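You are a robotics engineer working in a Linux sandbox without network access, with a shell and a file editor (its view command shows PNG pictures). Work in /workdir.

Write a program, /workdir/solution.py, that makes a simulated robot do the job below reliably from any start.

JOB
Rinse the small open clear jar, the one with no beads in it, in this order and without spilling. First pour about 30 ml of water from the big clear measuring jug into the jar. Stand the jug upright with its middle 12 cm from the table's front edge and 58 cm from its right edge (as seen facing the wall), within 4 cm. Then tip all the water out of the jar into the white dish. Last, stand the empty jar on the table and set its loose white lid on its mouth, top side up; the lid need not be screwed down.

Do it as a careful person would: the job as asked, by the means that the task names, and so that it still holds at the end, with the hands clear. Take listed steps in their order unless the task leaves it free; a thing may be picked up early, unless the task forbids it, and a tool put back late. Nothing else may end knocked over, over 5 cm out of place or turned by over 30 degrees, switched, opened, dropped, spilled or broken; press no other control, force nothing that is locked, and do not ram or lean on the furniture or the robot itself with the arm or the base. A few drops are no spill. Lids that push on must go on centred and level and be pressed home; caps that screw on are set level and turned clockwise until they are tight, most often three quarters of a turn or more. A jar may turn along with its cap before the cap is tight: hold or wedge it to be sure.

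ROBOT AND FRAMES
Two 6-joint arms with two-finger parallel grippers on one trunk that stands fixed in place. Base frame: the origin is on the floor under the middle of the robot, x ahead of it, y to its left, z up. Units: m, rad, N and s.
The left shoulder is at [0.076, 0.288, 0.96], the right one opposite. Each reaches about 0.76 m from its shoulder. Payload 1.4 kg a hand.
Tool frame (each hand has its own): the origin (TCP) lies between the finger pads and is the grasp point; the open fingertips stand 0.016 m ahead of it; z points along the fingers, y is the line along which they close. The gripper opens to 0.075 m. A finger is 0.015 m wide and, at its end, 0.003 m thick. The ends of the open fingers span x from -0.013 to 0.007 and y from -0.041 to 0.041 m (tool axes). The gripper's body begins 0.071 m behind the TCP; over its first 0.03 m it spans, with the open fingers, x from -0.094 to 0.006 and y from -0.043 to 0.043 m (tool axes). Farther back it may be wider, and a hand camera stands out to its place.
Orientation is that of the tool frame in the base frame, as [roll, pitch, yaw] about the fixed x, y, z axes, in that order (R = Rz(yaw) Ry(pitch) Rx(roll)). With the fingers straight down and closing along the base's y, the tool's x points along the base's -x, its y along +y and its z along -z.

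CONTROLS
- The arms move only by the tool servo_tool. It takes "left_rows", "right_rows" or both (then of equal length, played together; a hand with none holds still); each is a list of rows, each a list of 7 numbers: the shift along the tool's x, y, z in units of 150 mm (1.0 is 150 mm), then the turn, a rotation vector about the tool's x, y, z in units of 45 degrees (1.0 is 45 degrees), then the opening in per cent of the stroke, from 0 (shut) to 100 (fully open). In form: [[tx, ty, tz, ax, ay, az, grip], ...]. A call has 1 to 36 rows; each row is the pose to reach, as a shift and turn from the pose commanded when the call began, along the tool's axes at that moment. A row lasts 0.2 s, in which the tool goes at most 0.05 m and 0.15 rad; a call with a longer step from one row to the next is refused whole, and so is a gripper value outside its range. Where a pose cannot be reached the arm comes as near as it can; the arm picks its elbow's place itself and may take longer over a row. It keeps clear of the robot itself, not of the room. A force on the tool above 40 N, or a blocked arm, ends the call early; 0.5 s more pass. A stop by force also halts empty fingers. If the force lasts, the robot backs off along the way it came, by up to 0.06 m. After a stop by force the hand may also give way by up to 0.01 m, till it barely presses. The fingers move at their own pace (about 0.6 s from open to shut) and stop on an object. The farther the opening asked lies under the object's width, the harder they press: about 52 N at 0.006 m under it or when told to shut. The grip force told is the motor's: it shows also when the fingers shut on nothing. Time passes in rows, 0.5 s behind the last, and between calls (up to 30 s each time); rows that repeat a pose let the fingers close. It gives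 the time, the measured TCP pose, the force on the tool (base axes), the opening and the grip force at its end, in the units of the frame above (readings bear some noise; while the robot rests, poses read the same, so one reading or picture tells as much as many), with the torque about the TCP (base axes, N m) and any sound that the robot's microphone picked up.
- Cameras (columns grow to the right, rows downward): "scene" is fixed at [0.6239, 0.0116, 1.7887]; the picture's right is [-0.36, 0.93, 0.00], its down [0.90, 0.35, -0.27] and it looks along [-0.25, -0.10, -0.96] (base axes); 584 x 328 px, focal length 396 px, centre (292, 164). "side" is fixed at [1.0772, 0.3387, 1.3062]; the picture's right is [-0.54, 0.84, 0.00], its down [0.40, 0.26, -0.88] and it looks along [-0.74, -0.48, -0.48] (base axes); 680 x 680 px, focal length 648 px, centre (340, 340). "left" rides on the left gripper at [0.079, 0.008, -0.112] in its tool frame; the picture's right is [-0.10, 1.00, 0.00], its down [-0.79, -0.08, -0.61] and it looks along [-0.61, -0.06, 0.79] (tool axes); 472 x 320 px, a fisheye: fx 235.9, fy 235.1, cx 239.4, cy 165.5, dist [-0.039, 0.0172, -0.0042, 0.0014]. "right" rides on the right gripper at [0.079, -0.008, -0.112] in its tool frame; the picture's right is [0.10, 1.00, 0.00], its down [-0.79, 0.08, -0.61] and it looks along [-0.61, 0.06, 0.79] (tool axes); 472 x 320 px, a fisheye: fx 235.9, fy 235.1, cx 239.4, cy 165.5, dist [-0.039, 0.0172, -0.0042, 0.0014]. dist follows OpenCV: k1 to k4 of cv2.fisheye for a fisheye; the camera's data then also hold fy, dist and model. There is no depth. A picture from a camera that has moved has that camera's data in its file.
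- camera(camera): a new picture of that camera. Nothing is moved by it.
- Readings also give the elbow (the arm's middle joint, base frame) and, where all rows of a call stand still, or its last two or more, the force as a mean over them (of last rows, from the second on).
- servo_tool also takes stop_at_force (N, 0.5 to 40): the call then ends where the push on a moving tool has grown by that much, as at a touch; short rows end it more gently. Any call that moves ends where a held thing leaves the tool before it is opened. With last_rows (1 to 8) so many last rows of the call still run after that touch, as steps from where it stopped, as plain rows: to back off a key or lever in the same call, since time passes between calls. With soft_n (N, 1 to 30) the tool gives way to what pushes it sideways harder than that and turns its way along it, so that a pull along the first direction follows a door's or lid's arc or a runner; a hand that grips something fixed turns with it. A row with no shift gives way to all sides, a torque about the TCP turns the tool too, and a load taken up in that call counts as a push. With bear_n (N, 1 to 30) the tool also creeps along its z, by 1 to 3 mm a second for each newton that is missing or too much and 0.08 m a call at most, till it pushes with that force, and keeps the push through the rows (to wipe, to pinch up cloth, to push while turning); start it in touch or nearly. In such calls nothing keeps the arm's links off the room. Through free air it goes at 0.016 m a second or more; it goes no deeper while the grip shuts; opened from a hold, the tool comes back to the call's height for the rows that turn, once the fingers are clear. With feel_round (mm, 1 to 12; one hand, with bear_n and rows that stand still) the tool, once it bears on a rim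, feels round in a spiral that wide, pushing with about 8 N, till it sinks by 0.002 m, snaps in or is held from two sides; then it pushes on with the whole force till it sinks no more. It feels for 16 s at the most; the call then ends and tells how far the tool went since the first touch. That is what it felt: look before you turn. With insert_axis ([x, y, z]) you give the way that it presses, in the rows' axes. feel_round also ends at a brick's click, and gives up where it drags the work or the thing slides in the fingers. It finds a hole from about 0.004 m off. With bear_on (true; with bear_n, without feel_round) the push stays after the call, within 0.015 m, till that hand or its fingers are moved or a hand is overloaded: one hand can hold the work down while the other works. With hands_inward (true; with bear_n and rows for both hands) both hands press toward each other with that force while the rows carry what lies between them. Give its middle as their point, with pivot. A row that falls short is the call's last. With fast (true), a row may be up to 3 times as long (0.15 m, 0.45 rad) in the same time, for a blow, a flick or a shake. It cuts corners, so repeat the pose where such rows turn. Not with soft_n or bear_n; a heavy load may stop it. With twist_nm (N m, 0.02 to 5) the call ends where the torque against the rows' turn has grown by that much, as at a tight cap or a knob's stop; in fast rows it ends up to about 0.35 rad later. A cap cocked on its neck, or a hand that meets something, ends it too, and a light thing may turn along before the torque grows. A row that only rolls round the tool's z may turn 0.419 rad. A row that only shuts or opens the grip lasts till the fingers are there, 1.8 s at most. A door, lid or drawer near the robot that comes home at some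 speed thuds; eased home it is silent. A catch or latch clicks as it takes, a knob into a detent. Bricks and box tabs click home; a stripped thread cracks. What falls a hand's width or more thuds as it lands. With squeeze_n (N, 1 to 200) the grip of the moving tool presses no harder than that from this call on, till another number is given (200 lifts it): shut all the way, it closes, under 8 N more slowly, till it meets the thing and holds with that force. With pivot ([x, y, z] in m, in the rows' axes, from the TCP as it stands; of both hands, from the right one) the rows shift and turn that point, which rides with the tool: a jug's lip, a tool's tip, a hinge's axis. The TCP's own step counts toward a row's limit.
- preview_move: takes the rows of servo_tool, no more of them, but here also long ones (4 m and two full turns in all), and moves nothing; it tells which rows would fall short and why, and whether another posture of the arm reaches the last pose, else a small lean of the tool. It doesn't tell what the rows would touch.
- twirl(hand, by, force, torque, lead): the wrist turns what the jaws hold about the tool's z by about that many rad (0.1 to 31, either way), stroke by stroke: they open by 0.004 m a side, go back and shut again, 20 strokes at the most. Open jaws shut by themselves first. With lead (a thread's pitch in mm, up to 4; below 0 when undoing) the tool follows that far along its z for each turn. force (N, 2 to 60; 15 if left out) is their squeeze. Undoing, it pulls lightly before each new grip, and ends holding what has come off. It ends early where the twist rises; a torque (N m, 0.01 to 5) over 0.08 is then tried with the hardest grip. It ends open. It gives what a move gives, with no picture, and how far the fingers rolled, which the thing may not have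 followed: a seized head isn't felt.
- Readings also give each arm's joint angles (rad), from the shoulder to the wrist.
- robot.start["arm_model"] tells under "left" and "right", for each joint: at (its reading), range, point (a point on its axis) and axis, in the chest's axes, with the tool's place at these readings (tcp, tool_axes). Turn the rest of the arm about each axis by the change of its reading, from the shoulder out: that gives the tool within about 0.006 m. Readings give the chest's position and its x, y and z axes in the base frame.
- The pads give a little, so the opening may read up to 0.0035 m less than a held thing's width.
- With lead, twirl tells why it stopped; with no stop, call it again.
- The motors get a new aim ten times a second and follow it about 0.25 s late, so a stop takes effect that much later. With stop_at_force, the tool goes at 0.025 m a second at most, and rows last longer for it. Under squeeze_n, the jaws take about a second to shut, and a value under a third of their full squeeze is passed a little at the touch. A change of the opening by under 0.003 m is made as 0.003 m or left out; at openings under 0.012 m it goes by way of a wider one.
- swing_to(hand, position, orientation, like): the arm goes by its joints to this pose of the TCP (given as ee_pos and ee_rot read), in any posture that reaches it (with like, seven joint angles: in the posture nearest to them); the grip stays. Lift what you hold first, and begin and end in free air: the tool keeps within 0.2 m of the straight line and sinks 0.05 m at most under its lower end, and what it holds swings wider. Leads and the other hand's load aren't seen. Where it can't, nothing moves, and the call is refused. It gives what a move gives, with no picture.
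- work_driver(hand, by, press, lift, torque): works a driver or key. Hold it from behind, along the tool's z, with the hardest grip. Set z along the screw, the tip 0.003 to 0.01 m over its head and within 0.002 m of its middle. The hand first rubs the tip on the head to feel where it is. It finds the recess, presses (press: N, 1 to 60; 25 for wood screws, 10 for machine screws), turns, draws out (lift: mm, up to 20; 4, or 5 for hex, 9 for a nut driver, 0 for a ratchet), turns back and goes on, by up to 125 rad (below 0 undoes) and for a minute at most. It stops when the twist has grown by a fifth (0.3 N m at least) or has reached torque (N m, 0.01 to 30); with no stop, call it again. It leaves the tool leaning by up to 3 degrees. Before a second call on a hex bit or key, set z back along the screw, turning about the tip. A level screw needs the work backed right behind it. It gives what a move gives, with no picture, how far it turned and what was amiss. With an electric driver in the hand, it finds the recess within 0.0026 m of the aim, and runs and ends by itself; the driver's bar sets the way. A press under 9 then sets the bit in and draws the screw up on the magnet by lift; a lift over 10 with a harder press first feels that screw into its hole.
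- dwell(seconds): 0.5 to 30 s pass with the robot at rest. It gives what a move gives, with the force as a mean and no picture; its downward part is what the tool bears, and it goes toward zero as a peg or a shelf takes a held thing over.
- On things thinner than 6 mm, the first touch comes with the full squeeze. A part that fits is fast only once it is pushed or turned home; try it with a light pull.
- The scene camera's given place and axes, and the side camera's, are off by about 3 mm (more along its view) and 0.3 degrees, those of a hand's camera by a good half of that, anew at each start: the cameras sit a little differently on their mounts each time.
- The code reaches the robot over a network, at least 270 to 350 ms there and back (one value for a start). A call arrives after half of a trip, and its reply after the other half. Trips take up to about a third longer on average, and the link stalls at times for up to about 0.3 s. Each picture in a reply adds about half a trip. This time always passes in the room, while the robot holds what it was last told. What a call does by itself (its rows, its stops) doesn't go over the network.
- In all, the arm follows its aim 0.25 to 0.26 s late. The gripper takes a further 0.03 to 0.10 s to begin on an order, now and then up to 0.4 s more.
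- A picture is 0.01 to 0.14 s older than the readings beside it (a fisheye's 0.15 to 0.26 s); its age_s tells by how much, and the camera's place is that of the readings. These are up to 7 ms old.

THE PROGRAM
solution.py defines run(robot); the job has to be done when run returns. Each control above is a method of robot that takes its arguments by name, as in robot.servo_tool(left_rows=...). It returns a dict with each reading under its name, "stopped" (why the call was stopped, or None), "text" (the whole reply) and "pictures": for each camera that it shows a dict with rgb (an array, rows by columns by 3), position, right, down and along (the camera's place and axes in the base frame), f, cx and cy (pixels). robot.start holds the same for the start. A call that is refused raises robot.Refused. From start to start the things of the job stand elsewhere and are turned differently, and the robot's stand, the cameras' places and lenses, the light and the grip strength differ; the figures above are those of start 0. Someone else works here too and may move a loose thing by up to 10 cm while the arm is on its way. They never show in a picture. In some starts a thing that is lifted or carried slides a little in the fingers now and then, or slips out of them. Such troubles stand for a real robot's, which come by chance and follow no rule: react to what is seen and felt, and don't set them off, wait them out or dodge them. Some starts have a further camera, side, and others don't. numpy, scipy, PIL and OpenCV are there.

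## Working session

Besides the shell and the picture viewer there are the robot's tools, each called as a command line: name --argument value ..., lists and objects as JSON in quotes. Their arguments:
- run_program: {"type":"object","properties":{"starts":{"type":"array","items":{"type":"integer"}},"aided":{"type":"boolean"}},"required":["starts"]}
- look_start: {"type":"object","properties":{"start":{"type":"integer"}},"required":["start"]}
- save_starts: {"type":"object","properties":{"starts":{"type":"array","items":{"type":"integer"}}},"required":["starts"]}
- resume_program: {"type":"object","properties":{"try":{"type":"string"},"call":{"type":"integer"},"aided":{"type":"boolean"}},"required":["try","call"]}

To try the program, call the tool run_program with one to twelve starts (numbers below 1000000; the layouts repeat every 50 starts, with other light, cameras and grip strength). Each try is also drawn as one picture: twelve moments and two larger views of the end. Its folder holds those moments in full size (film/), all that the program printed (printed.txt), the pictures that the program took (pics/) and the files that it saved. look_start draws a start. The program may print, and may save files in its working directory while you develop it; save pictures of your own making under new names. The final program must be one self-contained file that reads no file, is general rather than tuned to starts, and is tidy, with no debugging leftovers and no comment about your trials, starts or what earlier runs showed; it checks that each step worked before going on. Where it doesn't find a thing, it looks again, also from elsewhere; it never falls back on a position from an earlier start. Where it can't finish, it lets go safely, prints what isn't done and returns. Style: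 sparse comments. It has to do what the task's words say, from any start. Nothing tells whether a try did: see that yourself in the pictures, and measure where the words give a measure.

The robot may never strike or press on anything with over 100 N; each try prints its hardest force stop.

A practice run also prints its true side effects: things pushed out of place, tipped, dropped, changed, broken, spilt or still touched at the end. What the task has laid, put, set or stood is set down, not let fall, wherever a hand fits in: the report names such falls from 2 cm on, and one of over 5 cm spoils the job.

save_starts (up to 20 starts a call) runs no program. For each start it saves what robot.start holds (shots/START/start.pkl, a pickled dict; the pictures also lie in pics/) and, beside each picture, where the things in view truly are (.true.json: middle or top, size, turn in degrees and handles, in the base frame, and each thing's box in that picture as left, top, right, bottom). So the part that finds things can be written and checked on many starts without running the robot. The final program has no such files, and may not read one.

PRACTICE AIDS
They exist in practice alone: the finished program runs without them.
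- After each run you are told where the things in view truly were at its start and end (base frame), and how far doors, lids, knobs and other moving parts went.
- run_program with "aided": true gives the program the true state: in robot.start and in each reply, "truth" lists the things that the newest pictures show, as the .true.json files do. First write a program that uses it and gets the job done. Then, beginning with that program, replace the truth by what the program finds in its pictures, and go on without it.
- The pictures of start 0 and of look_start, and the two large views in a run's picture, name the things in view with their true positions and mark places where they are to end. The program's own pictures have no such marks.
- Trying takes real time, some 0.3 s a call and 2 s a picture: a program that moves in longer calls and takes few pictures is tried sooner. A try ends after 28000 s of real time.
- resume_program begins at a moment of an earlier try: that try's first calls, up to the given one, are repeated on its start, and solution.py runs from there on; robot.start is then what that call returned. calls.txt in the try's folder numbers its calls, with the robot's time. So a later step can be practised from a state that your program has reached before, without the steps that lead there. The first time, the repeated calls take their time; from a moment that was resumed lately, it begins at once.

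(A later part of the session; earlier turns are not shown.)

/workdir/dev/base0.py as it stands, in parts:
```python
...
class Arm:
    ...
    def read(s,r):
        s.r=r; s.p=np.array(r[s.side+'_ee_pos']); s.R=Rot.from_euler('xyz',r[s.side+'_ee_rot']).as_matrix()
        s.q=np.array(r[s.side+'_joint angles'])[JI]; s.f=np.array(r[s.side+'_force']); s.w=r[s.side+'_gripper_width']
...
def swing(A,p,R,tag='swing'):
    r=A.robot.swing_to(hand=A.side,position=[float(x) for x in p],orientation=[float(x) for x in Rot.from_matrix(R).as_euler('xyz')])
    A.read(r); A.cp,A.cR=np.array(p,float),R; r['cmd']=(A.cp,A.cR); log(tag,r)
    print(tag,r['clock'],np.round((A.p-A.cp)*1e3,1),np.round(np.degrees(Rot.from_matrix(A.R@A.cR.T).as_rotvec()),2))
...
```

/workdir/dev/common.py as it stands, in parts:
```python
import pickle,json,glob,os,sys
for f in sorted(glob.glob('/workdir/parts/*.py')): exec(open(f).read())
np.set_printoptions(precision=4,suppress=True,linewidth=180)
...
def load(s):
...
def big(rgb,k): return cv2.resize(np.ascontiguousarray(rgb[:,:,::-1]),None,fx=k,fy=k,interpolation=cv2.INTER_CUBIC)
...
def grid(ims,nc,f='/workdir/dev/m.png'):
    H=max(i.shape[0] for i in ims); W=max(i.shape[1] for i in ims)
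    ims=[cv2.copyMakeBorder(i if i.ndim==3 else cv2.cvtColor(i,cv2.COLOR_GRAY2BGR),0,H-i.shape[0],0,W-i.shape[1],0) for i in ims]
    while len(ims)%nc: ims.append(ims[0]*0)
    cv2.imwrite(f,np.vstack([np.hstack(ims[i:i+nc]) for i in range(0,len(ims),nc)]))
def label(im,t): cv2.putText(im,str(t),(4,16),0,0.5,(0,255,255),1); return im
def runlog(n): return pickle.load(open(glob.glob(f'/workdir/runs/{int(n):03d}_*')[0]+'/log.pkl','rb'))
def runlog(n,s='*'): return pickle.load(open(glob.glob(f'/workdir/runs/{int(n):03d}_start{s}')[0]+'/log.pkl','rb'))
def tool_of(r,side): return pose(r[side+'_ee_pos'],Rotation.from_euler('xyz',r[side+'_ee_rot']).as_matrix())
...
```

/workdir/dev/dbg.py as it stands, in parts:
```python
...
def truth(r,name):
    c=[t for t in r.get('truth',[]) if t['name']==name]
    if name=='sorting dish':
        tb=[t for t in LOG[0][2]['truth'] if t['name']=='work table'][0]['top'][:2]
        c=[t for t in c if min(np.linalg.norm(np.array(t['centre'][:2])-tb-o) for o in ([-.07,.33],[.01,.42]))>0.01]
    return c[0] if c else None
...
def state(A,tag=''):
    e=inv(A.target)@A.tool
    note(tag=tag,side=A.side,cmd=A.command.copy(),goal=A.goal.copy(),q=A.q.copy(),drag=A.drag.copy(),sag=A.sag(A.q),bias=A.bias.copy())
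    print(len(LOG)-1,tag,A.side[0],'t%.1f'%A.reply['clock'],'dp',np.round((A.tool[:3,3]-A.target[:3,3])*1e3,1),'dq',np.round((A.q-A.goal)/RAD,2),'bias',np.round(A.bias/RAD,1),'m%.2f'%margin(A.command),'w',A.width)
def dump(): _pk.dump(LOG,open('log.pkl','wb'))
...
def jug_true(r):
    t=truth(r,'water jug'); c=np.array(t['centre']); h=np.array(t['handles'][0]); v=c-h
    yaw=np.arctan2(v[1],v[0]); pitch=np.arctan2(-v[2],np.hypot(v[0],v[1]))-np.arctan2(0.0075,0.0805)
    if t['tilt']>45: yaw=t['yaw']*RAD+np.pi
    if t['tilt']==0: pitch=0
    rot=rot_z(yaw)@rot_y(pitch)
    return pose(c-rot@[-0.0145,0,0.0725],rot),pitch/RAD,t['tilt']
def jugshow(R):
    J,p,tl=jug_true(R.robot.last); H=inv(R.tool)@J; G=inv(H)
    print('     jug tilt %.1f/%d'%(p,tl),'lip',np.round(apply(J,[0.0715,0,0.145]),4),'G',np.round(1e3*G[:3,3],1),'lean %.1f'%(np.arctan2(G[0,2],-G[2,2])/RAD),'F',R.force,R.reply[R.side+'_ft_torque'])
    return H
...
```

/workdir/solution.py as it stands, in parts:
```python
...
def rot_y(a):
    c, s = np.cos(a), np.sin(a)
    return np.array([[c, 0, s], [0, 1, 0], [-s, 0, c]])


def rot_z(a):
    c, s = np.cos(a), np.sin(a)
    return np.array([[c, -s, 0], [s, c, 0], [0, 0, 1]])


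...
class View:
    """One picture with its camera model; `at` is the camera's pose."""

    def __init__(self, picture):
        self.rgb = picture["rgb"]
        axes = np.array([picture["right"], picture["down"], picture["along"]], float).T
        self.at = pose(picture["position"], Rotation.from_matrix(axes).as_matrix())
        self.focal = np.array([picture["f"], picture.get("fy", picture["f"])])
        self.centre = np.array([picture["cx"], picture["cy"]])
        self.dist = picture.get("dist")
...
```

```bash
cd /workdir; mkdir -p old; cp parts/*.py old/; cat > parts/a_geom.py <<'E'
"""Rinse the spare jar: pour 30 ml into it, stand the jug, empty it into the dish, set its lid on."""
import cv2
import numpy as np
from scipy.spatial.transform import Rotation

RAD = np.pi / 180
X, Y, UP = np.eye(3)
TABLE_Z = 0.76


class Trouble(Exception):
    pass


# ---------------------------------------------------------------- geometry
# Poses are 4 x 4 arrays; most functions also take whole stacks of them.

def about(axis, angle):
    k = np.cross(np.eye(3), axis)
    angle = np.asarray(angle)[..., None, None]
    return np.eye(3) + np.sin(angle) * k + (1 - np.cos(angle)) * (k @ k)


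def turn(v):
    v = np.asarray(v, float)
    return Rotation.from_rotvec(v.reshape(-1, 3)).as_matrix().reshape(v.shape[:-1] + (3, 3))


def turn_of(rot):
    return Rotation.from_matrix(rot.reshape(-1, 3, 3)).as_rotvec().reshape(rot.shape[:-1])


def vec(*parts):
    return np.stack(np.broadcast_arrays(*parts), -1).astype(float)


def norm(v):
    return np.linalg.norm(v, axis=-1)


def unit(v):
    return v / (norm(v)[..., None] + 1e-12)


def pose(p=(0, 0, 0), rot=np.eye(3)):
    t = np.zeros(np.broadcast_shapes(np.shape(p)[:-1], rot.shape[:-2]) + (4, 4))
    t[..., :3, :3], t[..., :3, 3], t[..., 3, 3] = rot, p, 1
    return t


def place(t):
    return t[..., :3, 3]


def axes(t):
    return t[..., :3, :3]


def inv(t):
    back = np.swapaxes(axes(t), -1, -2)
    return pose(-(back @ place(t)[..., None])[..., 0], back)


def apply(t, points):
    points = np.asarray(points, float)
    if points.ndim == 1:
        return axes(t) @ points + place(t)
    return points @ np.swapaxes(axes(t), -1, -2) + (place(t)[..., None, :] if t.ndim > 2 else place(t))


def shifted(t, by):
    return pose(place(t) + by, axes(t))


def heading(a):
    return vec(np.cos(a), np.sin(a), 0)


def bearing(v):
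    return np.arctan2(v[..., 1], v[..., 0])


def yaw_of(t):
    return bearing(t[..., :3, 0])


def wrap(a):
    return (a + np.pi) % (2 * np.pi) - np.pi


def apart(a, b):
    return norm(place(a)[..., :2] - place(b)[..., :2])


def standing(x, y, yaw=0.0):
    return pose(vec(x, y, TABLE_Z), about(UP, yaw))


def between(a, b, t, pivot=(0, 0, 0)):
    t = np.asarray(t)[..., None]
    rot = axes(a) @ turn(t * turn_of(axes(a).T @ axes(b)))
    return pose((1 - t) * apply(a, pivot) + t * apply(b, pivot) - rot @ np.asarray(pivot, float), rot)


def combinations(*choices):
    return [c.ravel() for c in np.meshgrid(*choices, indexing="ij")]


E
cat > parts/b_kin.py <<'E'
# -------------------------------------------------------------- kinematics

DOWN = np.diag([-1.0, 1.0, -1.0])
BASES = {"left": np.array([0.06, 0.3, 0.96]), "right": np.array([0.06, -0.3, 0.96])}
SHOULDER_OUT, UPPER_ARM, FOREARM, WRIST = 0.02, 0.264, np.array([0.245, 0.0, 0.06]), 0.074
WRIST_TO_TCP = np.array([0.044, 0.0, 0.1663])
CAMERA_AT = np.array([0.079, 0.0, -0.112])
LOW = np.array([-2.5, -1.536, 0.5, -1.536, -1.536, -2.059])
HIGH = np.array([2.5, 2.059, 3.054, 1.536, 1.536, 2.059])
STROKE = 0.075

# Balls (x, y, z, radius) that cover a finger and the rest of the hand.
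FINGER_BALLS = np.array([[-0.003, 0.001, 0.009, 0.009], [-0.003, 0.004, -0.02, 0.01], [-0.033, 0.004, -0.02, 0.01],
                         [-0.005, 0.01, -0.055, 0.013], [-0.042, 0.01, -0.055, 0.013], [-0.075, 0.01, -0.06, 0.013]])
HAND_BALLS = np.array([[x, y, -0.09, 0.022] for x in (-0.074, -0.014) for y in (-0.03, 0.03)]
                      + [[-0.044, 0, -0.135, 0.033], [-0.044, 0, -0.175, 0.036], [0.04, 0, -0.125, 0.01], [0.086, 0, -0.12, 0.016]])


def aim(yaw, lean):
    """Fingers down, leaning by `lean` toward `yaw`, with the camera behind them."""
    return about(UP, yaw) @ about(Y, -np.asarray(lean)) @ DOWN


def hand_axes(q):
    link = about(UP, q[..., 0]) @ about(Y, q[..., 1:4].sum(-1) - np.pi)
    return link @ about(X, q[..., 4]) @ about(UP, q[..., 5]) @ DOWN


def chain(side, q):
    """The tool's pose, and a point and the axis of each joint."""
    plane = about(UP, q[..., 0])
    shoulder = BASES[side] + plane @ X * SHOULDER_OUT
    elbow = shoulder + plane @ about(Y, q[..., 1]) @ UP * UPPER_ARM
    pitch = elbow + plane @ about(Y, q[..., 1] + q[..., 2] - np.pi / 2) @ FOREARM
    link = plane @ about(Y, q[..., 1:4].sum(-1) - np.pi)
    wrist, rot = pitch - link @ UP * WRIST, hand_axes(q)
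    points = np.stack([0 * wrist + BASES[side], shoulder, elbow, pitch, wrist, wrist], -2)
    pins = np.stack([plane @ UP, plane @ Y, plane @ Y, plane @ Y, link @ X, -rot @ UP], -2)
    return pose(wrist + rot @ WRIST_TO_TCP, rot), points, pins


def joints(side, tool):
    """Joint angles for a tool pose; beyond reach the elbow's angle falls under its limit."""
    w = apply(tool, -WRIST_TO_TCP) - BASES[side]
    m = about(UP, -bearing(w)) @ axes(tool) @ DOWN
    pitch = np.arctan2(m[..., 0, 2], m[..., 2, 2])
    u = norm(w[..., :2]) + WRIST * np.sin(pitch) - SHOULDER_OUT
    v = w[..., 2] + WRIST * np.cos(pitch)
    fore = norm(FOREARM)
    cos = (u * u + v * v - UPPER_ARM ** 2 - fore ** 2) / (2 * UPPER_ARM * fore)
    bend = np.where(cos < 1, np.arccos(np.clip(cos, -1, 1)), 1 - cos)
    lift = np.arctan2(u, v) - np.arctan2(fore * np.sin(bend), UPPER_ARM + fore * np.cos(bend))
    elbow = bend + np.arctan2(FOREARM[2], FOREARM[0])
    return vec(bearing(w), lift, elbow, pitch + np.pi - lift - elbow,
               -np.arcsin(np.clip(m[..., 1, 2], -1, 1)), np.arctan2(m[..., 1, 0], m[..., 1, 1]))


def margin(q):
    return np.minimum(q - LOW, HIGH - q).min(-1)


E
cat > parts/c_arm.py <<'E'
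# --------------------------------------------------------------------- arm

STIFFNESS = np.array([80.0, 80.0, 80.0, 16.0, 15.0, 15.0])
FRICTION = np.array([0.2, 0.5, 0.28, 0.26, 0.22, 0.25]) * RAD
NO_BALLS = np.zeros((0, 4))


class Arm:
    """Follows joint paths, leading the command by the joints' sag and friction."""

    def __init__(self, robot, side):
        self.robot, self.side = robot, side
        self.skew = np.zeros(6)
        self.take(robot.start)
        self.command, self.goal = self.q.copy(), self.q.copy()
        self.bias, self.drag = np.zeros(6), np.zeros(6)
        self.opening = self.width
        self.weight, self.weight_at, self.load = 0.0, np.zeros(3), NO_BALLS

    def take(self, reply):
        rot = Rotation.from_euler("xyz", reply[self.side + "_ee_rot"]).as_matrix()
        self.reading = pose(reply[self.side + "_ee_pos"], rot)
        self.q = joints(self.side, self.reading)
        self.width = reply[self.side + "_gripper_width"]

    def pose_at(self, q):
        """The hand is turned by the wrist joints' skew against its readings; its TCP is not moved by it."""
        return pose(place(chain(self.side, q)[0]), hand_axes(q + self.skew))

    def solve(self, tool):
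        q = joints(self.side, tool)
        for _ in range(2):
            q = joints(self.side, pose(place(tool), hand_axes(q) @ np.swapaxes(hand_axes(q + self.skew), -1, -2) @ axes(tool)))
        return q

    @property
    def tool(self):
        return self.pose_at(self.q)

    @property
    def target(self):
        return self.pose_at(self.goal)

    def balls(self, q, opening=None):
        half = (self.width if opening is None else opening) / 2
        finger = FINGER_BALLS + [0, half, 0, 0]
        own = np.concatenate([finger, finger * [1, -1, 1, 1], HAND_BALLS, self.load])
        _, points, pins = chain(self.side, q)
        elbow, pitch = points[..., 2, :], points[..., 3, :]
        links = np.stack([pitch + 0.06 * pins[..., 4, :], pitch, 0.7 * pitch + 0.3 * elbow, elbow], -2)
        centres = np.concatenate([apply(self.pose_at(q), own[:, :3]), links], -2)
        return centres, np.r_[own[:, 3], [0.04] * 4]

    def sag(self, q):
        tool, points, pins = chain(self.side, q)
        torque = np.cross(apply(tool, self.weight_at)[..., None, :] - points, UP)
        return (torque * pins).sum(-1) / STIFFNESS

    def send(self, commands, **options):
        steps = inv(chain(self.side, self.command)[0]) @ chain(self.side, np.array(commands))[0]
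        grip = np.full((len(steps), 1), min(100.0, 100 * self.opening / STROKE))
        rows = np.hstack([place(steps) / 0.15, turn_of(axes(steps)) / (np.pi / 4), grip])
        reply = self.robot.servo_tool(**{self.side + "_rows": rows.tolist()}, **options)
        self.take(reply)
        self.command = commands[-1]
        if reply["stopped"] or "out of reach" in reply["text"]:
            self.goal, self.command = self.q.copy(), self.q + self.weight * self.sag(self.q)
            raise Trouble("the %s arm was held up (%s)" % (self.side, reply["stopped"] or "out of reach"))

    def follow(self, path, weights=None, learn=0.3, **options):
        weights = np.full(len(path), self.weight) if weights is None else weights
        previous, commands = self.q, []
        for q, weight in zip(path, weights):
            moving = np.abs(q - previous) > 0.1 * RAD
            self.drag = np.where(moving, np.sign(q - previous), self.drag)
            previous = np.where(moving, q, previous)
            lead = weight * self.sag(q) + self.bias + self.drag * FRICTION
            commands.append(np.clip(q + lead, LOW + 0.004, HIGH - 0.004))
        self.goal, self.weight = path[-1], weights[-1]
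        self.send(commands, **options)
        self.bias = self.bias + learn * np.clip(self.goal - self.q, -2 * RAD, 2 * RAD)

    def run(self, path, speed, **options):
        """Goes along a dense joint path, easing in and out."""
        tools = self.pose_at(path)
        turns = norm(turn_of(axes(inv(tools[:-1]) @ tools[1:])))
        way = np.r_[0, np.cumsum(np.maximum(norm(np.diff(place(tools), axis=0)), 0.36 * turns) + 1e-7)]
        rows = int(1.5 * way[-1] / (0.2 * speed)) + 2
        calls = -(-rows // 36)
        t = np.linspace(0, 1, -(-rows // calls) + 1)[1:]
        for call in range(calls):
            at = (call + t * t * (3 - 2 * t)) / calls * way[-1]
            self.follow(vec(*[np.interp(at, way, angle) for angle in path.T]), **options)

    def line(self, start, end, pivot=(0, 0, 0)):
        return self.solve(between(start, end, np.linspace(0, 1, 16), pivot))

    def move(self, tool, speed=0.08, pivot=(0, 0, 0), **options):
        self.run(self.line(self.target, tool, pivot), speed, **options)

    def rise(self, height, speed=0.08, **options):
        self.move(shifted(self.target, UP * height), speed, **options)

    def bear(self, weight):
        """Takes a weight over from the table, or hands it back."""
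        self.follow([self.goal] * 8, np.linspace(self.weight, weight, 9)[1:], learn=0)

    def grip(self, opening, **options):
        self.opening = opening
        self.send([self.command], **options)


E
cat > parts/d_cam.py <<'E'
# ----------------------------------------------------------------- cameras

def blur(image, sigma):
    return cv2.GaussianBlur(image, (0, 0), sigma)


def sample(image, pixels):
    flat = np.clip(pixels.reshape(-1, 2), -1e4, 1e4).astype(np.float32)
    rows = np.resize(flat, (-(-len(flat) // 512), 512, 2))
    values = cv2.remap(image, rows, None, cv2.INTER_LINEAR, borderMode=cv2.BORDER_REPLICATE)
    return values.reshape((-1,) + image.shape[2:])[:len(flat)].reshape(pixels.shape[:-1] + image.shape[2:])


class View:
    """One picture with its camera model; `at` is the camera's pose."""

    def __init__(self, picture, arm=None):
        self.rgb = picture["rgb"]
        rot = np.array([picture["right"], picture["down"], picture["along"]], float).T
        self.at = pose(picture["position"], Rotation.from_matrix(rot).as_matrix())
        self.focal = np.array([picture["f"], picture.get("fy", picture["f"])])
        self.centre = np.array([picture["cx"], picture["cy"]])
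        self.dist = picture.get("dist")
        red, green, blue = np.moveaxis(np.log(self.rgb.astype(np.float32) + 12), -1, 0)
        self.light, self.blue, self.red = (red + green + blue) / 3, blue - red, red - (green + blue) / 2
        self.clear = np.pad(np.ones(np.array(red.shape) - 6, np.float32), 3)
        if arm:
            self.q, self.mount = arm.q, inv(arm.reading) @ self.at
            self.mask_hand(arm.reading, arm.width)
            self.at = arm.tool @ self.mount

    def mask_hand(self, tool, width):
        finger = np.array([[x, width / 2 + y, z] for x, z, thick in
                           ((0.008, 0.018, 0.005), (-0.012, 0.018, 0.005), (0.008, -0.03, 0.014), (0.008, -0.072, 0.028), (-0.09, -0.072, 0.028))
                           for y in (-0.002, thick)])
        body = vec(*combinations((0.01, -0.094), (-0.055, 0.055), (-0.066, -0.15)))
        for part in (finger, finger * [1, -1, 1], body):
            hull = cv2.convexHull(np.round(self.project(apply(tool, part))).astype(np.int32))
            cv2.fillConvexPoly(self.clear, hull, 0)
        rows, columns = np.indices(self.clear.shape)
        self.clear[norm(vec(columns, rows) - self.centre) > 1.06 * self.focal[0]] = 0

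    def stretch(self, angle):
        a2, k = angle * angle, self.dist
        return 1 + a2 * (k[0] + a2 * (k[1] + a2 * (k[2] + a2 * k[3])))

    def project(self, points):
        p = (points - place(self.at)) @ axes(self.at)
        if self.dist is None:
            return p[..., :2] / np.maximum(p[..., 2:], 1e-6) * self.focal + self.centre
        r = np.hypot(p[..., 0], p[..., 1]) + 1e-12
        angle = np.arctan2(r, p[..., 2])
        return p[..., :2] * (angle * self.stretch(angle) / r)[..., None] * self.focal + self.centre

    def rays(self, pixels):
        """Directions in the camera's own axes."""
        m = (pixels - self.centre) / self.focal
        r = norm(m) + 1e-12
        angle = np.arctan(r) if self.dist is None else r
        for _ in range(0 if self.dist is None else 6):
            angle = r / self.stretch(angle)
        return np.concatenate([m * (np.sin(angle) / r)[..., None], np.cos(angle)[..., None]], -1)


def maximise(score, start, steps, rounds=12, tries=80):
    """A shrinking random search; `score` rates a stack of parameter sets."""
    random = np.random.default_rng(0)
    middle, spread = np.array(start, float), np.diag(np.array(steps, float))
    best, best_score = middle, -np.inf
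    for _ in range(rounds):
        trials = middle + random.normal(size=(tries, len(middle))) @ spread
        trials[0] = best
        scores = score(trials)
        order = np.argsort(-scores)[:tries // 6]
        best, best_score = trials[order[0]], scores[order[0]]
        away = trials[order] - middle
        spread = np.linalg.cholesky(0.75 * away.T @ away / len(order) + 0.2 * spread.T @ spread + 1e-16 * np.eye(len(middle))).T
        middle = trials[order].mean(0)
    return best, best_score


def straight_edges(view):
    """Rays to straight edges and the normals of their planes, in the tool's axes."""
    smooth = blur(view.light, 1.0)
    gx, gy = cv2.Scharr(smooth, -1, 1, 0) / 32, cv2.Scharr(smooth, -1, 0, 1) / 32
    a, b, power = (blur(m, 3.0) for m in (gx * gx - gy * gy, 2 * gx * gy, gx * gx + gy * gy))
    straight = np.hypot(a, b) / (power + 1e-9)
    found = (straight > 0.8) & (gx * gx + gy * gy > np.maximum(power, 0.007 ** 2))
    rows, columns = np.nonzero(found & (cv2.erode(view.clear, np.ones((11, 11))) > 0))
    pixels, angle = vec(columns, rows), np.arctan2(b, a)[rows, columns] / 2
    rays = view.rays(pixels)
    normals = unit(np.cross(rays, view.rays(pixels + vec(-np.sin(angle), np.cos(angle)))))
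    return rays @ axes(view.mount).T, normals @ axes(view.mount).T, (straight[rows, columns] - 0.78) / 0.2


def wrist_skew(views):
    """The wrist offsets under which the room's edges run along the base's axes."""
    edges = [(view.q, *straight_edges(view)) for view in views]

    def agreement(trials, width):
        total = 0
        for q, rays, normals, weights in edges:
            rot = np.swapaxes(hand_axes(q + np.pad(trials, ((0, 0), (3, 0)))), -1, -2)
            miss = ((normals @ rot) ** 2 / np.maximum(1 - (rays @ rot) ** 2, 0.05)).min(-1)
            total = total + np.exp(-miss / (2 * width ** 2)) @ weights
        return total

    rough, _ = maximise(lambda t: agreement(t, 3 * RAD), np.zeros(3), [3 * RAD] * 3, 4, 60)
    fine, _ = maximise(lambda t: agreement(t, 1.2 * RAD), rough, [0.8 * RAD] * 3, 7, 36)
    return np.r_[0, 0, 0, fine]


E
python3 - <<'E'
import re
s=open('/workdir/dev/common.py').read()
s=s.replace("for f in sorted(glob.glob('/workdir/parts/*.py')): exec(open(f).read())","for f in sorted(glob.glob('/workdir/parts/*.py')): exec(compile(open(f).read(),f,'exec'))\nnp.set_printoptions(legacy='1.25')")
s+='''
def ring(radius,z,n=36): a=np.arange(n)*2*np.pi/n; return vec(radius*np.cos(a),radius*np.sin(a),z)
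class Fake:
    def __init__(s,st): s.start=st
def arm_of(r,side,skew=None):
    A=Arm(Fake(r),side)
    if skew is not None: A.skew=skew
    return A
def views(L,cam,skew=None):
    out=[]; last=L[0][2]
    for i,(n,kw,r,nt) in enumerate(L):
        if 'left_ee_pos' in r: last=r
        if cam in r.get('pictures',{}): out.append((i,View(r['pictures'][cam],arm_of(last,cam,skew) if cam in('left','right') else None),r))
    return out
'''
open('/workdir/dev/common.py','w').write(s)
E
cat > dev/t.py <<'E'
exec(open('dev/common.py').read())
import time
ims=[]
for s in (21,44,7):
  L=runlog(11,s)
  for side in ('left','right'):
    Vs=[v for i,v,r in views(L,side)]; t=time.time()
    print(s,side,wrist_skew(Vs[1:])[3:]/RAD,wrist_skew([Vs[2],Vs[5],Vs[7]])[3:]/RAD,wrist_skew([Vs[5],Vs[7]])[3:]/RAD,time.time()-t)
L=runlog(10)
for V in [views(L,'left')[0][1],views(L,'left')[2][1],views(L,'right')[1][1],views(L,'right')[4][1]]:
    im=big(V.rgb,1.5); cs,_=cv2.findContours(cv2.resize(V.clear,None,fx=1.5,fy=1.5).astype('u1'),cv2.RETR_LIST,1); cv2.drawContours(im,cs,-1,(0,0,255)); ims.append(im)
grid(ims,2)
E
python3 dev/t.py
```

```text
21 left [-3.556   1.0428  1.1965] [-3.6954  0.891   1.1945] [-3.6622  0.9236  1.1456] 3.2541918754577637
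21 right [-3.1775  3.4021 -3.1883] [-3.0184  3.6008 -3.1268] [-2.9819  3.5128 -3.0994] 2.823547840118408
44 left [-3.3656 -0.1462 -2.3703] [-3.3074 -0.4023 -2.4156] [-3.2781 -0.2902 -2.4554] 3.3808982372283936
44 right [-1.3322  0.4601 -2.9804] [-1.3391  0.7202 -2.978 ] [-1.4556  0.8611 -2.9019] 3.4277122020721436
7 left [-2.3268  0.3943  0.2918] [-2.3898  0.2402  0.2521] [-2.4497  0.2346  0.2044] 2.9998505115509033
7 right [ 2.1176  2.1148 -3.1119] [ 2.4035  2.6243 -3.216 ] [ 2.3859  2.5496 -3.1476] 2.751509189605713
```

View /workdir/dev/m.png

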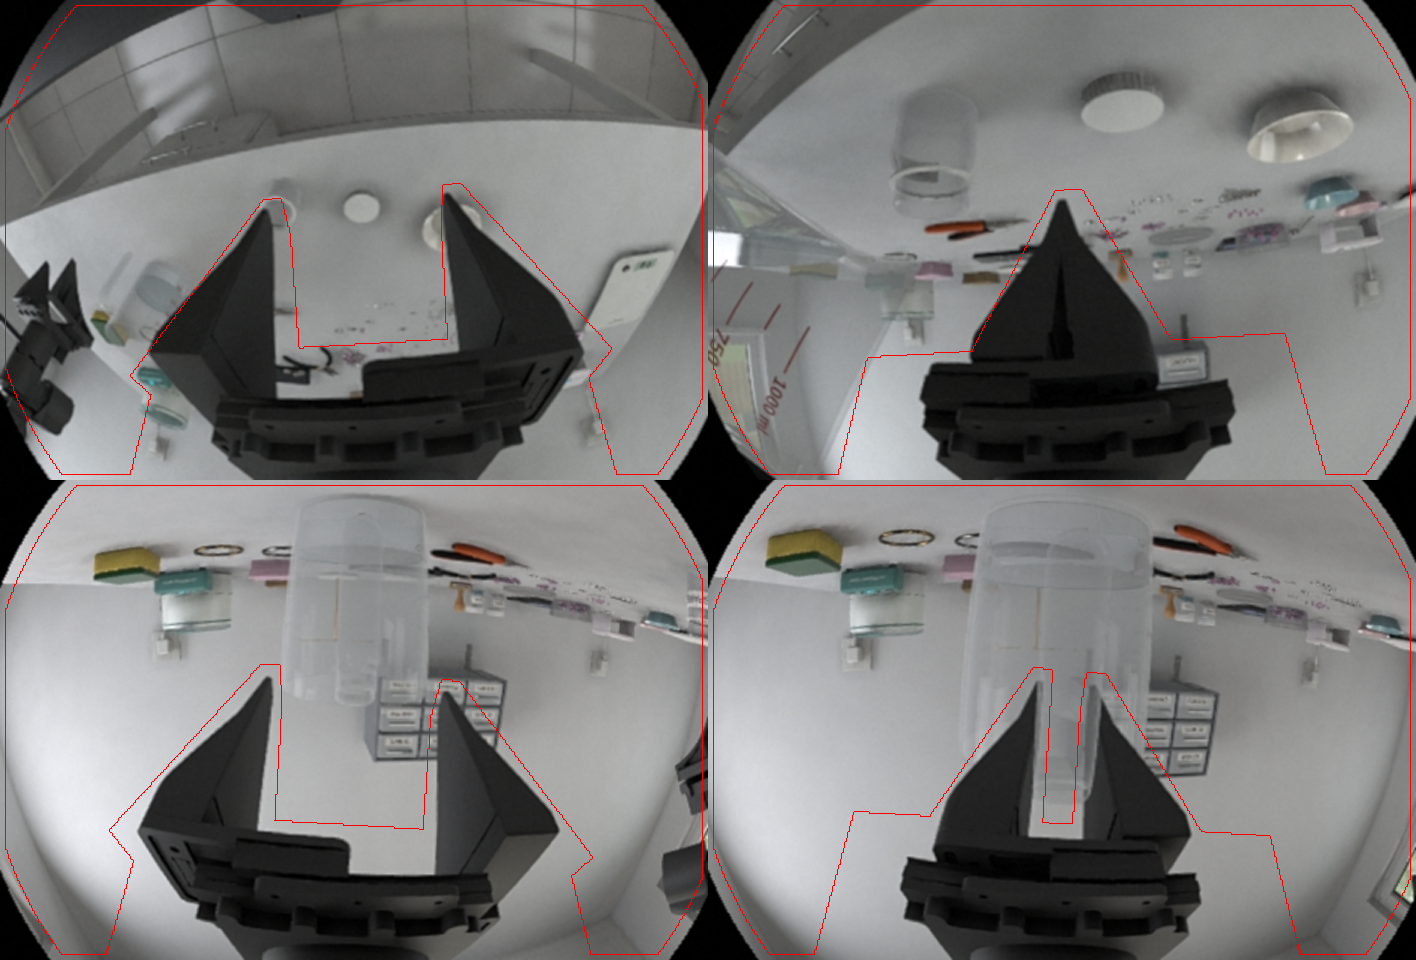

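```bash
cd /workdir; python3 - <<'E'
s=open('parts/c_arm.py').read()
s=s.replace("""        previous, commands = self.q, []
        for q, weight in zip(path, weights):
            moving = np.abs(q - previous) > 0.1 * RAD
""","""        previous, commands = self.goal, []
        for q, weight in zip(path, weights):
            moving = np.abs(q - previous) > 0.04 * RAD
""")
s=s.replace("""    def grip(self""","""    def weigh(self):
        sag = self.sag(self.q)
        self.weight += float(np.clip(sag @ (self.goal - self.q) / (sag @ sag), -2, 2))

    def grip(self""")
open('parts/c_arm.py','w').write(s)
E
cat > parts/f_plan.py <<'E'
# ---------------------------------------------------------------- planning

# Upright cylinders (along the thing's x, radius, height) that stand for the things.
POSTS = {"jug": ("jug", 0.0, 0.059, 0.146), "spout": ("jug", 0.055, 0.018, 0.146), "handle": ("jug", -0.083, 0.019, 0.141),
         "jar": ("jar", 0.0, 0.024, 0.058), "lid": ("lid", 0.0, 0.023, 0.012), "dish": ("dish", 0.0, 0.041, 0.024)}
WHOLE_JUG = ("jug", "spout", "handle")
AROUND = np.arange(8) * np.pi / 4
LOADS = {"jug": np.concatenate([vec(0.04 * np.cos(AROUND), 0.04 * np.sin(AROUND), 0.011, 0.012),
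                                vec(0.049 * np.cos(AROUND), 0.049 * np.sin(AROUND), 0.136, 0.01),
                                [[0, 0, 0.06, 0.054], [0, 0, 0.095, 0.056], [0.064, 0, 0.139, 0.008]]]),
         "jar": np.concatenate([vec(0.015 * np.cos(AROUND), 0.015 * np.sin(AROUND), 0.007, 0.008), [[0, 0, 0.035, 0.024]]]),
         "lid": vec(0.016 * np.cos(AROUND), 0.016 * np.sin(AROUND), 0.006, 0.007)}
CLUTTER_HEIGHT = 0.025
MOUNT_FRONT, MOUNT_TOP = 0.18, 0.885


def eased(t):
    t = np.clip(t, 0, 1)
    return t * t * (3 - 2 * t)


def load_balls(name, held):
    return np.hstack([apply(held, LOADS[name][:, :3]), LOADS[name][:, 3:]])


class Planner:
    """Rates poses and paths: an ease of 1 is roomy, one under 0 hits something or is out of reach."""

    def __init__(self, arms, table):
        self.arms, self.table = arms, table

    def posts(self, skip):
        return np.array([[*apply(self.table.things[thing], X * along)[:2], radius, TABLE_Z + height]
                         for name, (thing, along, radius, height) in POSTS.items()
                         if name not in skip and thing in self.table.things] + [[9, 9, 0, 0]])

    def room(self, points, skip):
        """Free radius on the table round these points."""
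        posts = self.posts(skip)
        things = (norm(points[..., None, :2] - posts[:, :2]) - posts[:, 2]).min(-1)
        return np.minimum(np.minimum(things, self.table.bare(points)), points[..., 0] - self.table.front)

    def gap(self, arm, centres, radii, skip):
        posts = self.posts(skip)
        aside = norm(centres[..., None, :2] - posts[:, :2]) - posts[:, 2]
        above = centres[..., 2:] - posts[:, 3]
        things = (np.hypot(aside.clip(0), above.clip(0)) + np.maximum(aside, above).clip(None, 0)).min(-1)
        height = centres[..., 2] - TABLE_Z
        clutter = np.maximum(height - CLUTTER_HEIGHT, self.table.bare(centres)) + 0.022
        mount = np.maximum(centres[..., 0] - MOUNT_FRONT, centres[..., 2] - MOUNT_TOP)
        other = next(a for a in self.arms if a is not arm)
        others, sizes = other.balls(other.q)
        near = np.sqrt(((centres ** 2).sum(-1)[..., None] - 2 * centres @ others.T + (others ** 2).sum(-1)).clip(0))
        return (np.min([things, height + 0.014, clutter, mount, (near - sizes).min(-1) - 0.005], 0) - radii).min(-1)

    def ease(self, arm, tools, skip=(), opening=None):
        q = arm.solve(tools)
        return np.minimum(margin(q) / 0.25, self.gap(arm, *arm.balls(q, opening), skip) / 0.02).clip(None, 1)

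    def route(self, arm, goal, skip=(), level=False):
        start, t = arm.target, np.linspace(0, 1, 32)
        share = eased((t - 0.12) / 0.76)
        straight = between(start, goal, share, arm.load[:, :3].mean(0) if len(arm.load) else (0, 0, 0))
        outward = heading(bearing(place(straight) - BASES[arm.side])) * np.sin(np.pi * share)[:, None]
        ways = [shifted(straight, outward * bulge) for bulge in (0, 0.06, -0.06)]
        if not level:
            ways.insert(0, arm.pose_at(arm.goal + share[:, None] * (arm.solve(goal) - arm.goal)))
        first, last = (h[:, None] for h in combinations(*[(0, 0.03, 0.07, 0.13)] * 2))
        lift = first * eased(t / 0.25) * (1 - share) + last * eased((1 - t) / 0.25) * share
        paths = np.concatenate([shifted(way, lift[..., None] * UP) for way in ways])
        ease = self.ease(arm, paths, skip)
        length = norm(np.diff(place(paths), axis=1)).sum(1)
        best = np.argmin(((1 - ease) ** 2).mean(1) + 0.5 * (1 - ease.min(1)) + 0.4 * length)
        return arm.solve(paths[best]), ease[best].min() - min(0, ease[best, 0])

    def go(self, arm, goal, speed=0.18, skip=(), level=False):
        path, ease = self.route(arm, goal, skip, level)
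        if ease < -1e-6:
            raise Trouble("no free way for the %s arm" % arm.side)
        arm.run(path, speed)


E
cat > dev/p6.py <<'E'
LIP=np.array([0.0715,0,0.145])
class Table:
    def __init__(s): s.things={}
    def bare(s,p): return s.front+0.29-p[...,0]
def parked(side):
    s=1 if side=='left' else -1
    return pose([0.2,0.5*s,1.0],aim(s*0.9,0.2))
def jar_true(r,name='spare bead jar',h=0.029):
    return pose(np.array(truth(r,name)['centre'])-UP*h)
def main(robot):
    L,R=Arm(robot,'left'),Arm(robot,'right'); T=Table(); P=Planner((L,R),T)
    tb=truth(robot.start,'work table')['top']; T.front=tb[0]-0.4; T.right=tb[1]-0.75
    def see(cam,arm=None):
        r=robot.camera(camera=cam); return View(r['pictures'][cam],arm)
    def survey():
        r=robot.camera(camera='scene')
        T.things=dict(jug=jug_true(r)[0],jar=jar_true(r),lid=jar_true(r,'jar lid',0.006),dish=jar_true(r,'sorting dish',0.0115))
    survey()
    for A,s in((L,1),(R,-1)):
        A.opening=0.0
        if A.target[2,3]<0.95: A.move(pose([*place(A.target)[:2],0.96],aim(0,0.35)))
        Vs=[]
        for tool in(pose([0.45,0.28*s,0.99],aim(s*45*RAD,25*RAD)),pose([0.33,0.3*s,0.99],aim(-s*20*RAD,10*RAD)),parked(A.side)):
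            P.go(A,tool); Vs.append(see(A.side,A))
        A.skew=wrist_skew(Vs); print('skew',A.skew[3:]/RAD,wrist_skew(Vs[:2])[3:]/RAD)
    survey()
    J,jar=T.things['jug'],T.things['jar']
    G=pose([-0.077,0,0.098],aim(0,72*RAD))
    R.opening=0.06; P.go(R,J@G@pose([0,0,-0.045]),skip=('handle',)); see('right',R)
    R.move(J@G,0.05); state(R,'in'); R.grip(0); H=jugshow(R); see('right',R)
    R.weight_at=apply(H,[0,0,0.045]); R.load=load_balls('jug',H); del T.things['jug']
    R.bear(6.3); state(R,'bear'); R.rise(0.025,0.04,learn=0); R.weigh(); state(R,'lift'); print(R.weight); H=jugshow(R); see('right',R)
    az=bearing(place(jar)-BASES['right'])
    def at(tilt,lip):
        rot=about(UP,az)@about(Y,tilt*RAD); return pose(lip-rot@LIP,rot)@inv(H)
    spot=place(jar)+UP*0.070-0.004*heading(az)
    P.go(R,at(35,spot+UP*0.055-0.035*heading(az)),0.09,level=True); state(R,'35'); H=jugshow(R); see('right',R)
    a=az-85*RAD; rot=aim(a+14*RAD,38*RAD); view=pose(place(jar)-0.17*heading(a)+UP*0.115-rot@CAMERA_AT,rot)
    print('view ease',P.ease(L,view),place(view))
    a=az-80*RAD; rot=aim(a+22*RAD,38*RAD); view=pose(place(jar)-0.18*heading(a)+UP*0.125-rot@CAMERA_AT,rot)
    P.go(L,view); see('left',L)
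    piv=lambda: apply(H,LIP)
    R.move(at(57,spot+UP*0.004),0.04,piv()); state(R,'57'); jugshow(R); see('left',L)
    for k in range(2):
        lip=apply(jug_true(robot.last)[0],LIP); e=spot+UP*0.004-lip; print('e',e*1e3)
        R.move(shifted(R.target,e),0.02,learn=0); state(R,'align'); H=jugshow(R); see('left',L)
    see('right',R); see('side'); see('scene')
    start=R.target; lip=apply(start,apply(H,LIP)); pin=chain('right',R.goal)[2][3]
    def tipped(a): 
        rot=about(pin,a*RAD); return pose(lip-UP*min(0.004,a*0.001)+rot@(place(start)-lip),rot@axes(start))
    for a in [1.5,3]+list(np.arange(3.4,7.1,0.4)):
        R.follow([R.solve(tipped(a))],learn=0); state(R,'%.1f'%a); jugshow(R); see('left',L); see('left',L)
    R.run(R.line(R.target,shifted(tipped(0),UP*0.003),piv()),0.05,learn=0); see('left',L); robot.dwell(seconds=2); see('left',L); see('side')
    R.move(at(35,spot+UP*0.055-0.035*heading(az)),0.05,piv()); see('left',L)
    yaws=np.arange(-60,120,10)*RAD; ends=standing(T.front+0.12,T.right+0.58,yaws)@inv(H)
    e=P.ease(R,ends); print(np.round(e,2)); end=ends[np.argmax(e-0.1*np.abs(wrap(yaws-az)))]
    P.go(L,shifted(L.target,[0,0.08,0.08]))
    P.go(R,shifted(end,UP*0.02),0.09,level=True); jugshow(R); see('right',R); R.move(end,0.03,learn=0); state(R,'down'); jugshow(R); R.bear(0); state(R,'unload'); jugshow(R)
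    R.load=NO_BALLS; R.grip(0.06); jugshow(R); R.move(R.target@pose([0,0,-0.045]),0.06); survey(); P.go(R,parked('right')); survey()
E
cat parts/*.py dev/dbg.py dev/p6.py > solution.py; python3 - <<'E'
s=open('/workdir/dev/dbg.py').read()
s=s.replace("rot_z(yaw)@rot_y(pitch)","about(UP,yaw)@about(Y,pitch)").replace("sag=A.sag(A.q)","sag=A.weight*A.sag(A.q),skew=A.skew.copy()").replace(",'F',R.force,R.reply[R.side+'_ft_torque'])",")").replace("A.reply['clock']","LOG[-1][2].get('clock',0)")
open('/workdir/dev/dbg.py','w').write(s)
E
cat parts/*.py dev/dbg.py dev/p6.py > solution.py
cat > dev/fake.py <<'E'
# dry run against a perfect robot, to catch coding errors
exec(open('dev/common.py').read())
class Robot:
    def __init__(s,n):
        s.start=runlog(*n)[0][2]; s.T={k:tool_of(s.start,k) for k in('left','right')}; s.w={'left':0.075,'right':0.075}
    def rep(s):
        r=dict(s.start); r['text']=''; r['stopped']=None
        for k in s.T: r[k+'_ee_pos']=place(s.T[k]); r[k+'_ee_rot']=Rotation.from_matrix(axes(s.T[k])).as_euler('xyz'); r[k+'_gripper_width']=s.w[k]
        return r
    def servo_tool(s,**kw):
        for k in s.T:
            rows=kw.get(k+'_rows')
            if rows:
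                a=np.array(rows); assert len(a)<=36; P=pose(a[:,:3]*0.15,turn(a[:,3:6]*np.pi/4)); D=inv(np.concatenate([np.eye(4)[None],P[:-1]]))@P
                assert norm(place(D)).max()<0.05 and norm(turn_of(axes(D))).max()<0.15,(norm(place(D)).max(),norm(turn_of(axes(D))).max())
                s.T[k]=s.T[k]@P[-1]; s.w[k]=a[-1,6]*0.00075
        return s.rep()
    def camera(s,**kw): return s.rep()
    def dwell(s,**kw): return s.rep()
G={}; exec(compile(open('solution.py').read(),'solution.py','exec'),G); G['dump']=lambda:0; G['run'](Robot(sys.argv[1:]))
E
time python3 dev/fake.py 10 2>&1 | cut -c1-150 | (head -8; echo ...; tail -12)
```

```text
skew [-1.3209 -2.2157 -1.8009] [-3.1593 -2.0424 -1.991 ]
skew [-0.5638 -1.3877 -2.8359] [-0.3384 -1.7173 -2.8512]
18 in r t0.0 dp [ 2.1 -0.7  0.4] dq [-0.19  0.3  -0.34 -0.17  0.17  0.23] bias [ 0.1 -0.3  0.   0.1 -0.1 -0.1] m0.43 w 0.06
     jug tilt 0.0/0 lip [ 0.6223 -0.2062  0.9045] G [-75.1  -1.   98.4] lean 72.2
21 bear r t0.0 dp [24.9  3.9 51.1] dq [-0.14 -1.93 -1.98 -6.61  0.03  0.21] bias [ 0.1 -0.3  0.   0.1 -0.1 -0.1] m0.33 w 0.0
22 lift r t0.0 dp [23.9  3.7 58.4] dq [-0.14 -2.93 -2.12 -6.09  0.03  0.21] bias [ 0.1 -0.3  0.   0.1 -0.1 -0.1] m0.47 w 0.0
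4.3
     jug tilt 0.0/0 lip [ 0.6223 -0.2062  0.9045] G [-52.8   0.6 181.4] lean 83.1
...
real	0m4.916s
user	0m7.510s
sys	0m0.299s
```

```bash
cd /workdir; python3 dev/fake.py 10 > /tmp/o 2>&1; tail -5 /tmp/o | cut -c1-200
```

```text
    P.go(L,view); see('left',L)
    ~~~~^^^^^^^^
  File "solution.py", line 476, in go
    raise Trouble("no free way for the %s arm" % arm.side)
Trouble: no free way for the left arm
```

run_program --starts '[44]' --aided true

```text
start 44: the program ran to its end; ended at 134 s after 89 calls; force stops 0; side effects: none; picture: runs/012_start44/film.png
truly, at the start (base frame, m): water jug middle [0.537, -0.217, 0.832], turned -173.0 degrees; spare bead jar middle [0.417, 0.054, 0.789], turned 11.0 degrees; work table top [0.75, 0.05, 0.76], turned -90.0 degrees; sorting dish middle [0.491, 0.265, 0.772], turned 85.0 degrees; jar lid middle [0.45, 0.15, 0.766], turned -90.0 degrees; brass bangle middle [0.72, -0.37, 0.762], turned -90.0 degrees; sponge middle [0.68, -0.48, 0.776]; round-nose pliers handle middle [0.632, -0.055, 0.766], turned to -0.0 degrees (shut 0.0, open 15.0); steel bangle middle [0.75, -0.285, 0.762], turned -90.0 degrees; round-nose pliers middle [0.657, -0.051, 0.766], turned -90.0 degrees
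truly, at the end (base frame, m): water jug middle [0.454, -0.134, 0.832], turned -140.0 degrees; spare bead jar middle [0.417, 0.054, 0.789], turned 11.0 degrees; work table top [0.75, 0.05, 0.76], turned -90.0 degrees; sorting dish middle [0.491, 0.265, 0.772], turned 85.0 degrees; jar lid middle [0.45, 0.15, 0.766], turned -90.0 degrees; ear hook middle [0.692, 0.205, 0.761], turned -35.0 degrees; ear hook middle [0.705, 0.126, 0.761], turned -29.0 degrees; sorting dish middle [0.68, 0.38, 0.772], turned -90.0 degrees; ear hook middle [0.733, 0.187, 0.761], turned -151.0 degrees; ear hook middle [0.737, 0.191, 0.761], turned -1.0 degrees; bead link middle [0.722, 0.113, 0.763], turned 66.0 degrees; ear hook middle [0.721, 0.1, 0.761], turned -5.0 degrees; ear hook middle [0.72, 0.095, 0.761], turned -92.0 degrees; ear hook middle [0.721, 0.07, 0.761], turned 9.0 degrees; round-nose pliers handle middle [0.632, -0.055, 0.766], turned to -0.0 degrees (shut 0.0, open 15.0); ear hook middle [0.72, 0.069, 0.761], turned -166.0 degrees
truly, parts that move: round-nose pliers handle turns from 0 (shut) to 15 (open) degrees: -0 at the start, -0 to -0 on the way, -0 at the end
as [ 0.   0.2 -0.  -0.2 -0.  -0. ] m0.44 w 0.0198
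     jug tilt 60.5/60 lip [0.4143 0.0499 0.8299] G [-80.6  -5.3 102.5] lean 72.4
49 4.2 r t83.1 dp [-0.1 -1.   3.2] dq [-0.15 -0.25 -0.36  0.57  0.12  0.02] bias [ 0.   0.2 -0.  -0.2 -0.  -0. ] m0.42 w 0.0198
     jug tilt 60.9/61 lip [0.413  0.0496 0.8291] G [-80.2  -5.7 102.6] lean 72.0
52 4.6 r t85.0 dp [-0.1 -0.5  3.8] dq [-0.09 -0.53 -0.1   0.25  0.12  0.06] bias [ 0.   0.2 -0.  -0.2 -0.  -0. ] m0.41 w 0.0198
     jug tilt 61.4/61 lip [0.4138 0.0494 0.8292] G [-80.6  -4.6 102.7] lean 72.4
55 5.0 r t86.9 dp [ 0.1 -0.3  3.1] dq [-0.08 -0.39 -0.12  0.19  0.09  0.06] bias [ 0.   0.2 -0.  -0.2 -0.  -0. ] m0.39 w 0.0198
     jug tilt 61.9/62 lip [0.4136 0.0502 0.8284] G [-80.7  -5.4 102.4] lean 72.4
58 5.4 r t88.8 dp [-0.6 -0.4  3.4] dq [-0.   -0.46 -0.09  0.29  0.05  0.05] bias [ 0.   0.2 -0.  -0.2 -0.  -0. ] m0.38 w 0.0198
     jug tilt 61.9/62 lip [0.4136 0.0502 0.8294] G [-80.7  -4.9 102.7] lean 71.9
61 5.8 r t90.7 dp [-0.2 -0.7  3.1] dq [-0.12 -0.43 -0.06  0.24  0.2   0.11] bias [ 0.   0.2 -0.  -0.2 -0.  -0. ] m0.36 w 0.0198
     jug tilt 62.6/63 lip [0.4132 0.0498 0.828 ] G [-81.   -5.4 102.8] lean 72.3
64 6.2 r t92.5 dp [ 0.1 -0.1  3.1] dq [-0.04 -0.47 -0.02  0.05  0.06  0.04] bias [ 0.   0.2 -0.  -0.2 -0.  -0. ] m0.34 w 0.0198
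     jug tilt 62.6/63 lip [0.4142 0.0508 0.829 ] G [-80.8  -5.2 102.7] lean 72.1
67 6.6 r t94.5 dp [-0.4  0.4  4. ] dq [ 0.03 -0.51 -0.15  0.18  0.15  0.03] bias [ 0.   0.2 -0.  -0.2 -0.  -0. ] m0.33 w 0.0198
     jug tilt 63.5/63 lip [0.4137 0.0503 0.8293] G [-80.6  -4.5 102.2] lean 72.6
70 7.0 r t96.4 dp [ 0.2 -0.   3.8] dq [-0.06 -0.24 -0.53  0.51  0.11  0.07] bias [ 0.   0.2 -0.  -0.2 -0.  -0. ] m0.31 w 0.0198
     jug tilt 64.2/64 lip [0.4133 0.0499 0.8281] G [-81.1  -5.3 102.5] lean 72.7
[-2.79 -2.43 -0.85  0.96  0.96  0.96  0.96  0.96  0.85  0.9   0.96  0.96  0.96  0.96  0.96  0.3  -1.19 -3.48]
     jug tilt 0.0/0 lip [ 0.5264 -0.0762  0.9355] G [-77.2  -3.4  98.4] lean 72.9
83 down r t118.9 dp [2.3 0.6 3.6] dq [ 0.03 -0.39 -0.34  0.17  0.02 -0.03] bias [ 0.   0.3  0.5 -0.3 -0.2  0. ] m0.31 w 0.0198
     jug tilt 0.0/0 lip [ 0.5259 -0.0777  0.9135] G [-76.7  -2.5  98.3] lean 72.4
84 unload r t121.3 dp [-3.3 -1.2 -4.1] dq [-0.1   0.56  0.76 -0.94 -0.07 -0.07] bias [ 0.   0.3  0.5 -0.3 -0.2  0. ] m0.28 w 0.0198
     jug tilt 1.0/1 lip [ 0.5219 -0.0779  0.904 ] G [-78.1  -2.8  97.5] lean 72.6
     jug tilt 0.0/0 lip [ 0.5189 -0.0776  0.9045] G [-76.3  -1.8  99.9] lean 71.5
```

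```bash
cd /workdir; head -22 runs/012_start44/printed.txt | cut -c1-150; python3 - <<'E'
exec(open('dev/common.py').read())
L=runlog(12); ims=[]
Vs=[(i,v) for i,v,r in views(L,'left') if i>36]
for i,v in Vs[::2]+Vs[-3:]:
    ims.append(label(big(np.clip((v.rgb[50:210,90:200].astype(float)-np.median(v.rgb[50:120,90:200]))*1.8+128,0,255).astype('u1'),2.4)[::-1,::-1].copy(),i))
grid(ims[:18],6)
E
```

```text
skew [-3.4146 -0.5438 -2.5605] [-3.3603 -0.3972 -2.5937]
skew [-1.3398  0.8733 -2.942 ] [-1.2927  0.3963 -3.0136]
18 in r t44.4 dp [-1.3 -0.9 -0.9] dq [-0.07 -0.02  0.29 -0.15 -0.03 -0.08] bias [ 0.   0.  -0.1 -0.2  0.1  0. ] m0.44 w 0.0598
     jug tilt 0.0/0 lip [ 0.6233 -0.2053  0.9055] G [-78.5  -0.8  96.8] lean 72.0
21 bear r t48.6 dp [2.3 0.4 2.5] dq [-0.12 -0.09 -0.36  0.02  0.33  0.16] bias [ 0.   0.  -0.1 -0.2  0.1  0. ] m0.36 w 0.0198
22 lift r t50.6 dp [4.7 0.1 6.3] dq [-0.22 -0.31 -0.79  0.18  0.35  0.34] bias [ 0.   0.  -0.1 -0.2  0.1  0. ] m0.49 w 0.0198
6.1814844555909065
     jug tilt -1.1/1 lip [ 0.626  -0.2055  0.9371] G [-76.9  -0.9  99.5] lean 71.8
24 35 r t57.5 dp [1.1 1.4 2.7] dq [-0.16 -0.15 -0.3  -0.06  0.39  0.09] bias [ 0.1  0.1 -0.  -0.2 -0.1  0. ] m0.82 w 0.0198
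     jug tilt 34.9/35 lip [0.3891 0.0283 0.8853] G [-77.8  -3.2 102.1] lean 72.2
view ease 0.8824461361641139 [0.4049 0.1058 0.8354]
28 57 r t69.5 dp [-0.4  0.   3. ] dq [ 0.07 -0.38 -0.16  0.28 -0.03  0.11] bias [ 0.   0.2 -0.  -0.2 -0.  -0. ] m0.56 w 0.0198
     jug tilt 56.7/57 lip [0.4119 0.0545 0.8349] G [-80.4  -4.3 103.1] lean 72.2
e [ 2.2823 -3.3542 -0.8515]
30 align r t71.3 dp [0.3 0.4 3.5] dq [-0.02 -0.38 -0.25  0.2   0.05 -0.02] bias [ 0.   0.2 -0.  -0.2 -0.  -0. ] m0.57 w 0.0198
     jug tilt 56.4/57 lip [0.415  0.0527 0.8355] G [-80.3  -5.  102.6] lean 72.1
e [-0.8462 -1.4873 -1.4785]
32 align r t73.0 dp [1.3 0.3 3.3] dq [-0.13 -0.07 -0.63  0.44  0.06  0.04] bias [ 0.   0.2 -0.  -0.2 -0.  -0. ] m0.58 w 0.0198
     jug tilt 56.4/57 lip [0.4164 0.0494 0.8335] G [-80.3  -5.  103.2] lean 71.9
37 1.5 r t75.7 dp [-1.1 -1.8  3.9] dq [-0.1  -1.02  0.55 -0.03  0.07  0.03] bias [ 0.   0.2 -0.  -0.2 -0.  -0. ] m0.52 w 0.0198
     jug tilt 57.6/58 lip [0.4135 0.0492 0.8332] G [-80.6  -4.6 102.7] lean 71.8
40 3.0 r t77.5 dp [-0.5 -1.4  3.6] dq [-0.1  -0.64  0.1   0.26  0.    0.06] bias [ 0.   0.2 -0.  -0.2 -0.  -0. ] m0.47 w 0.0198
```

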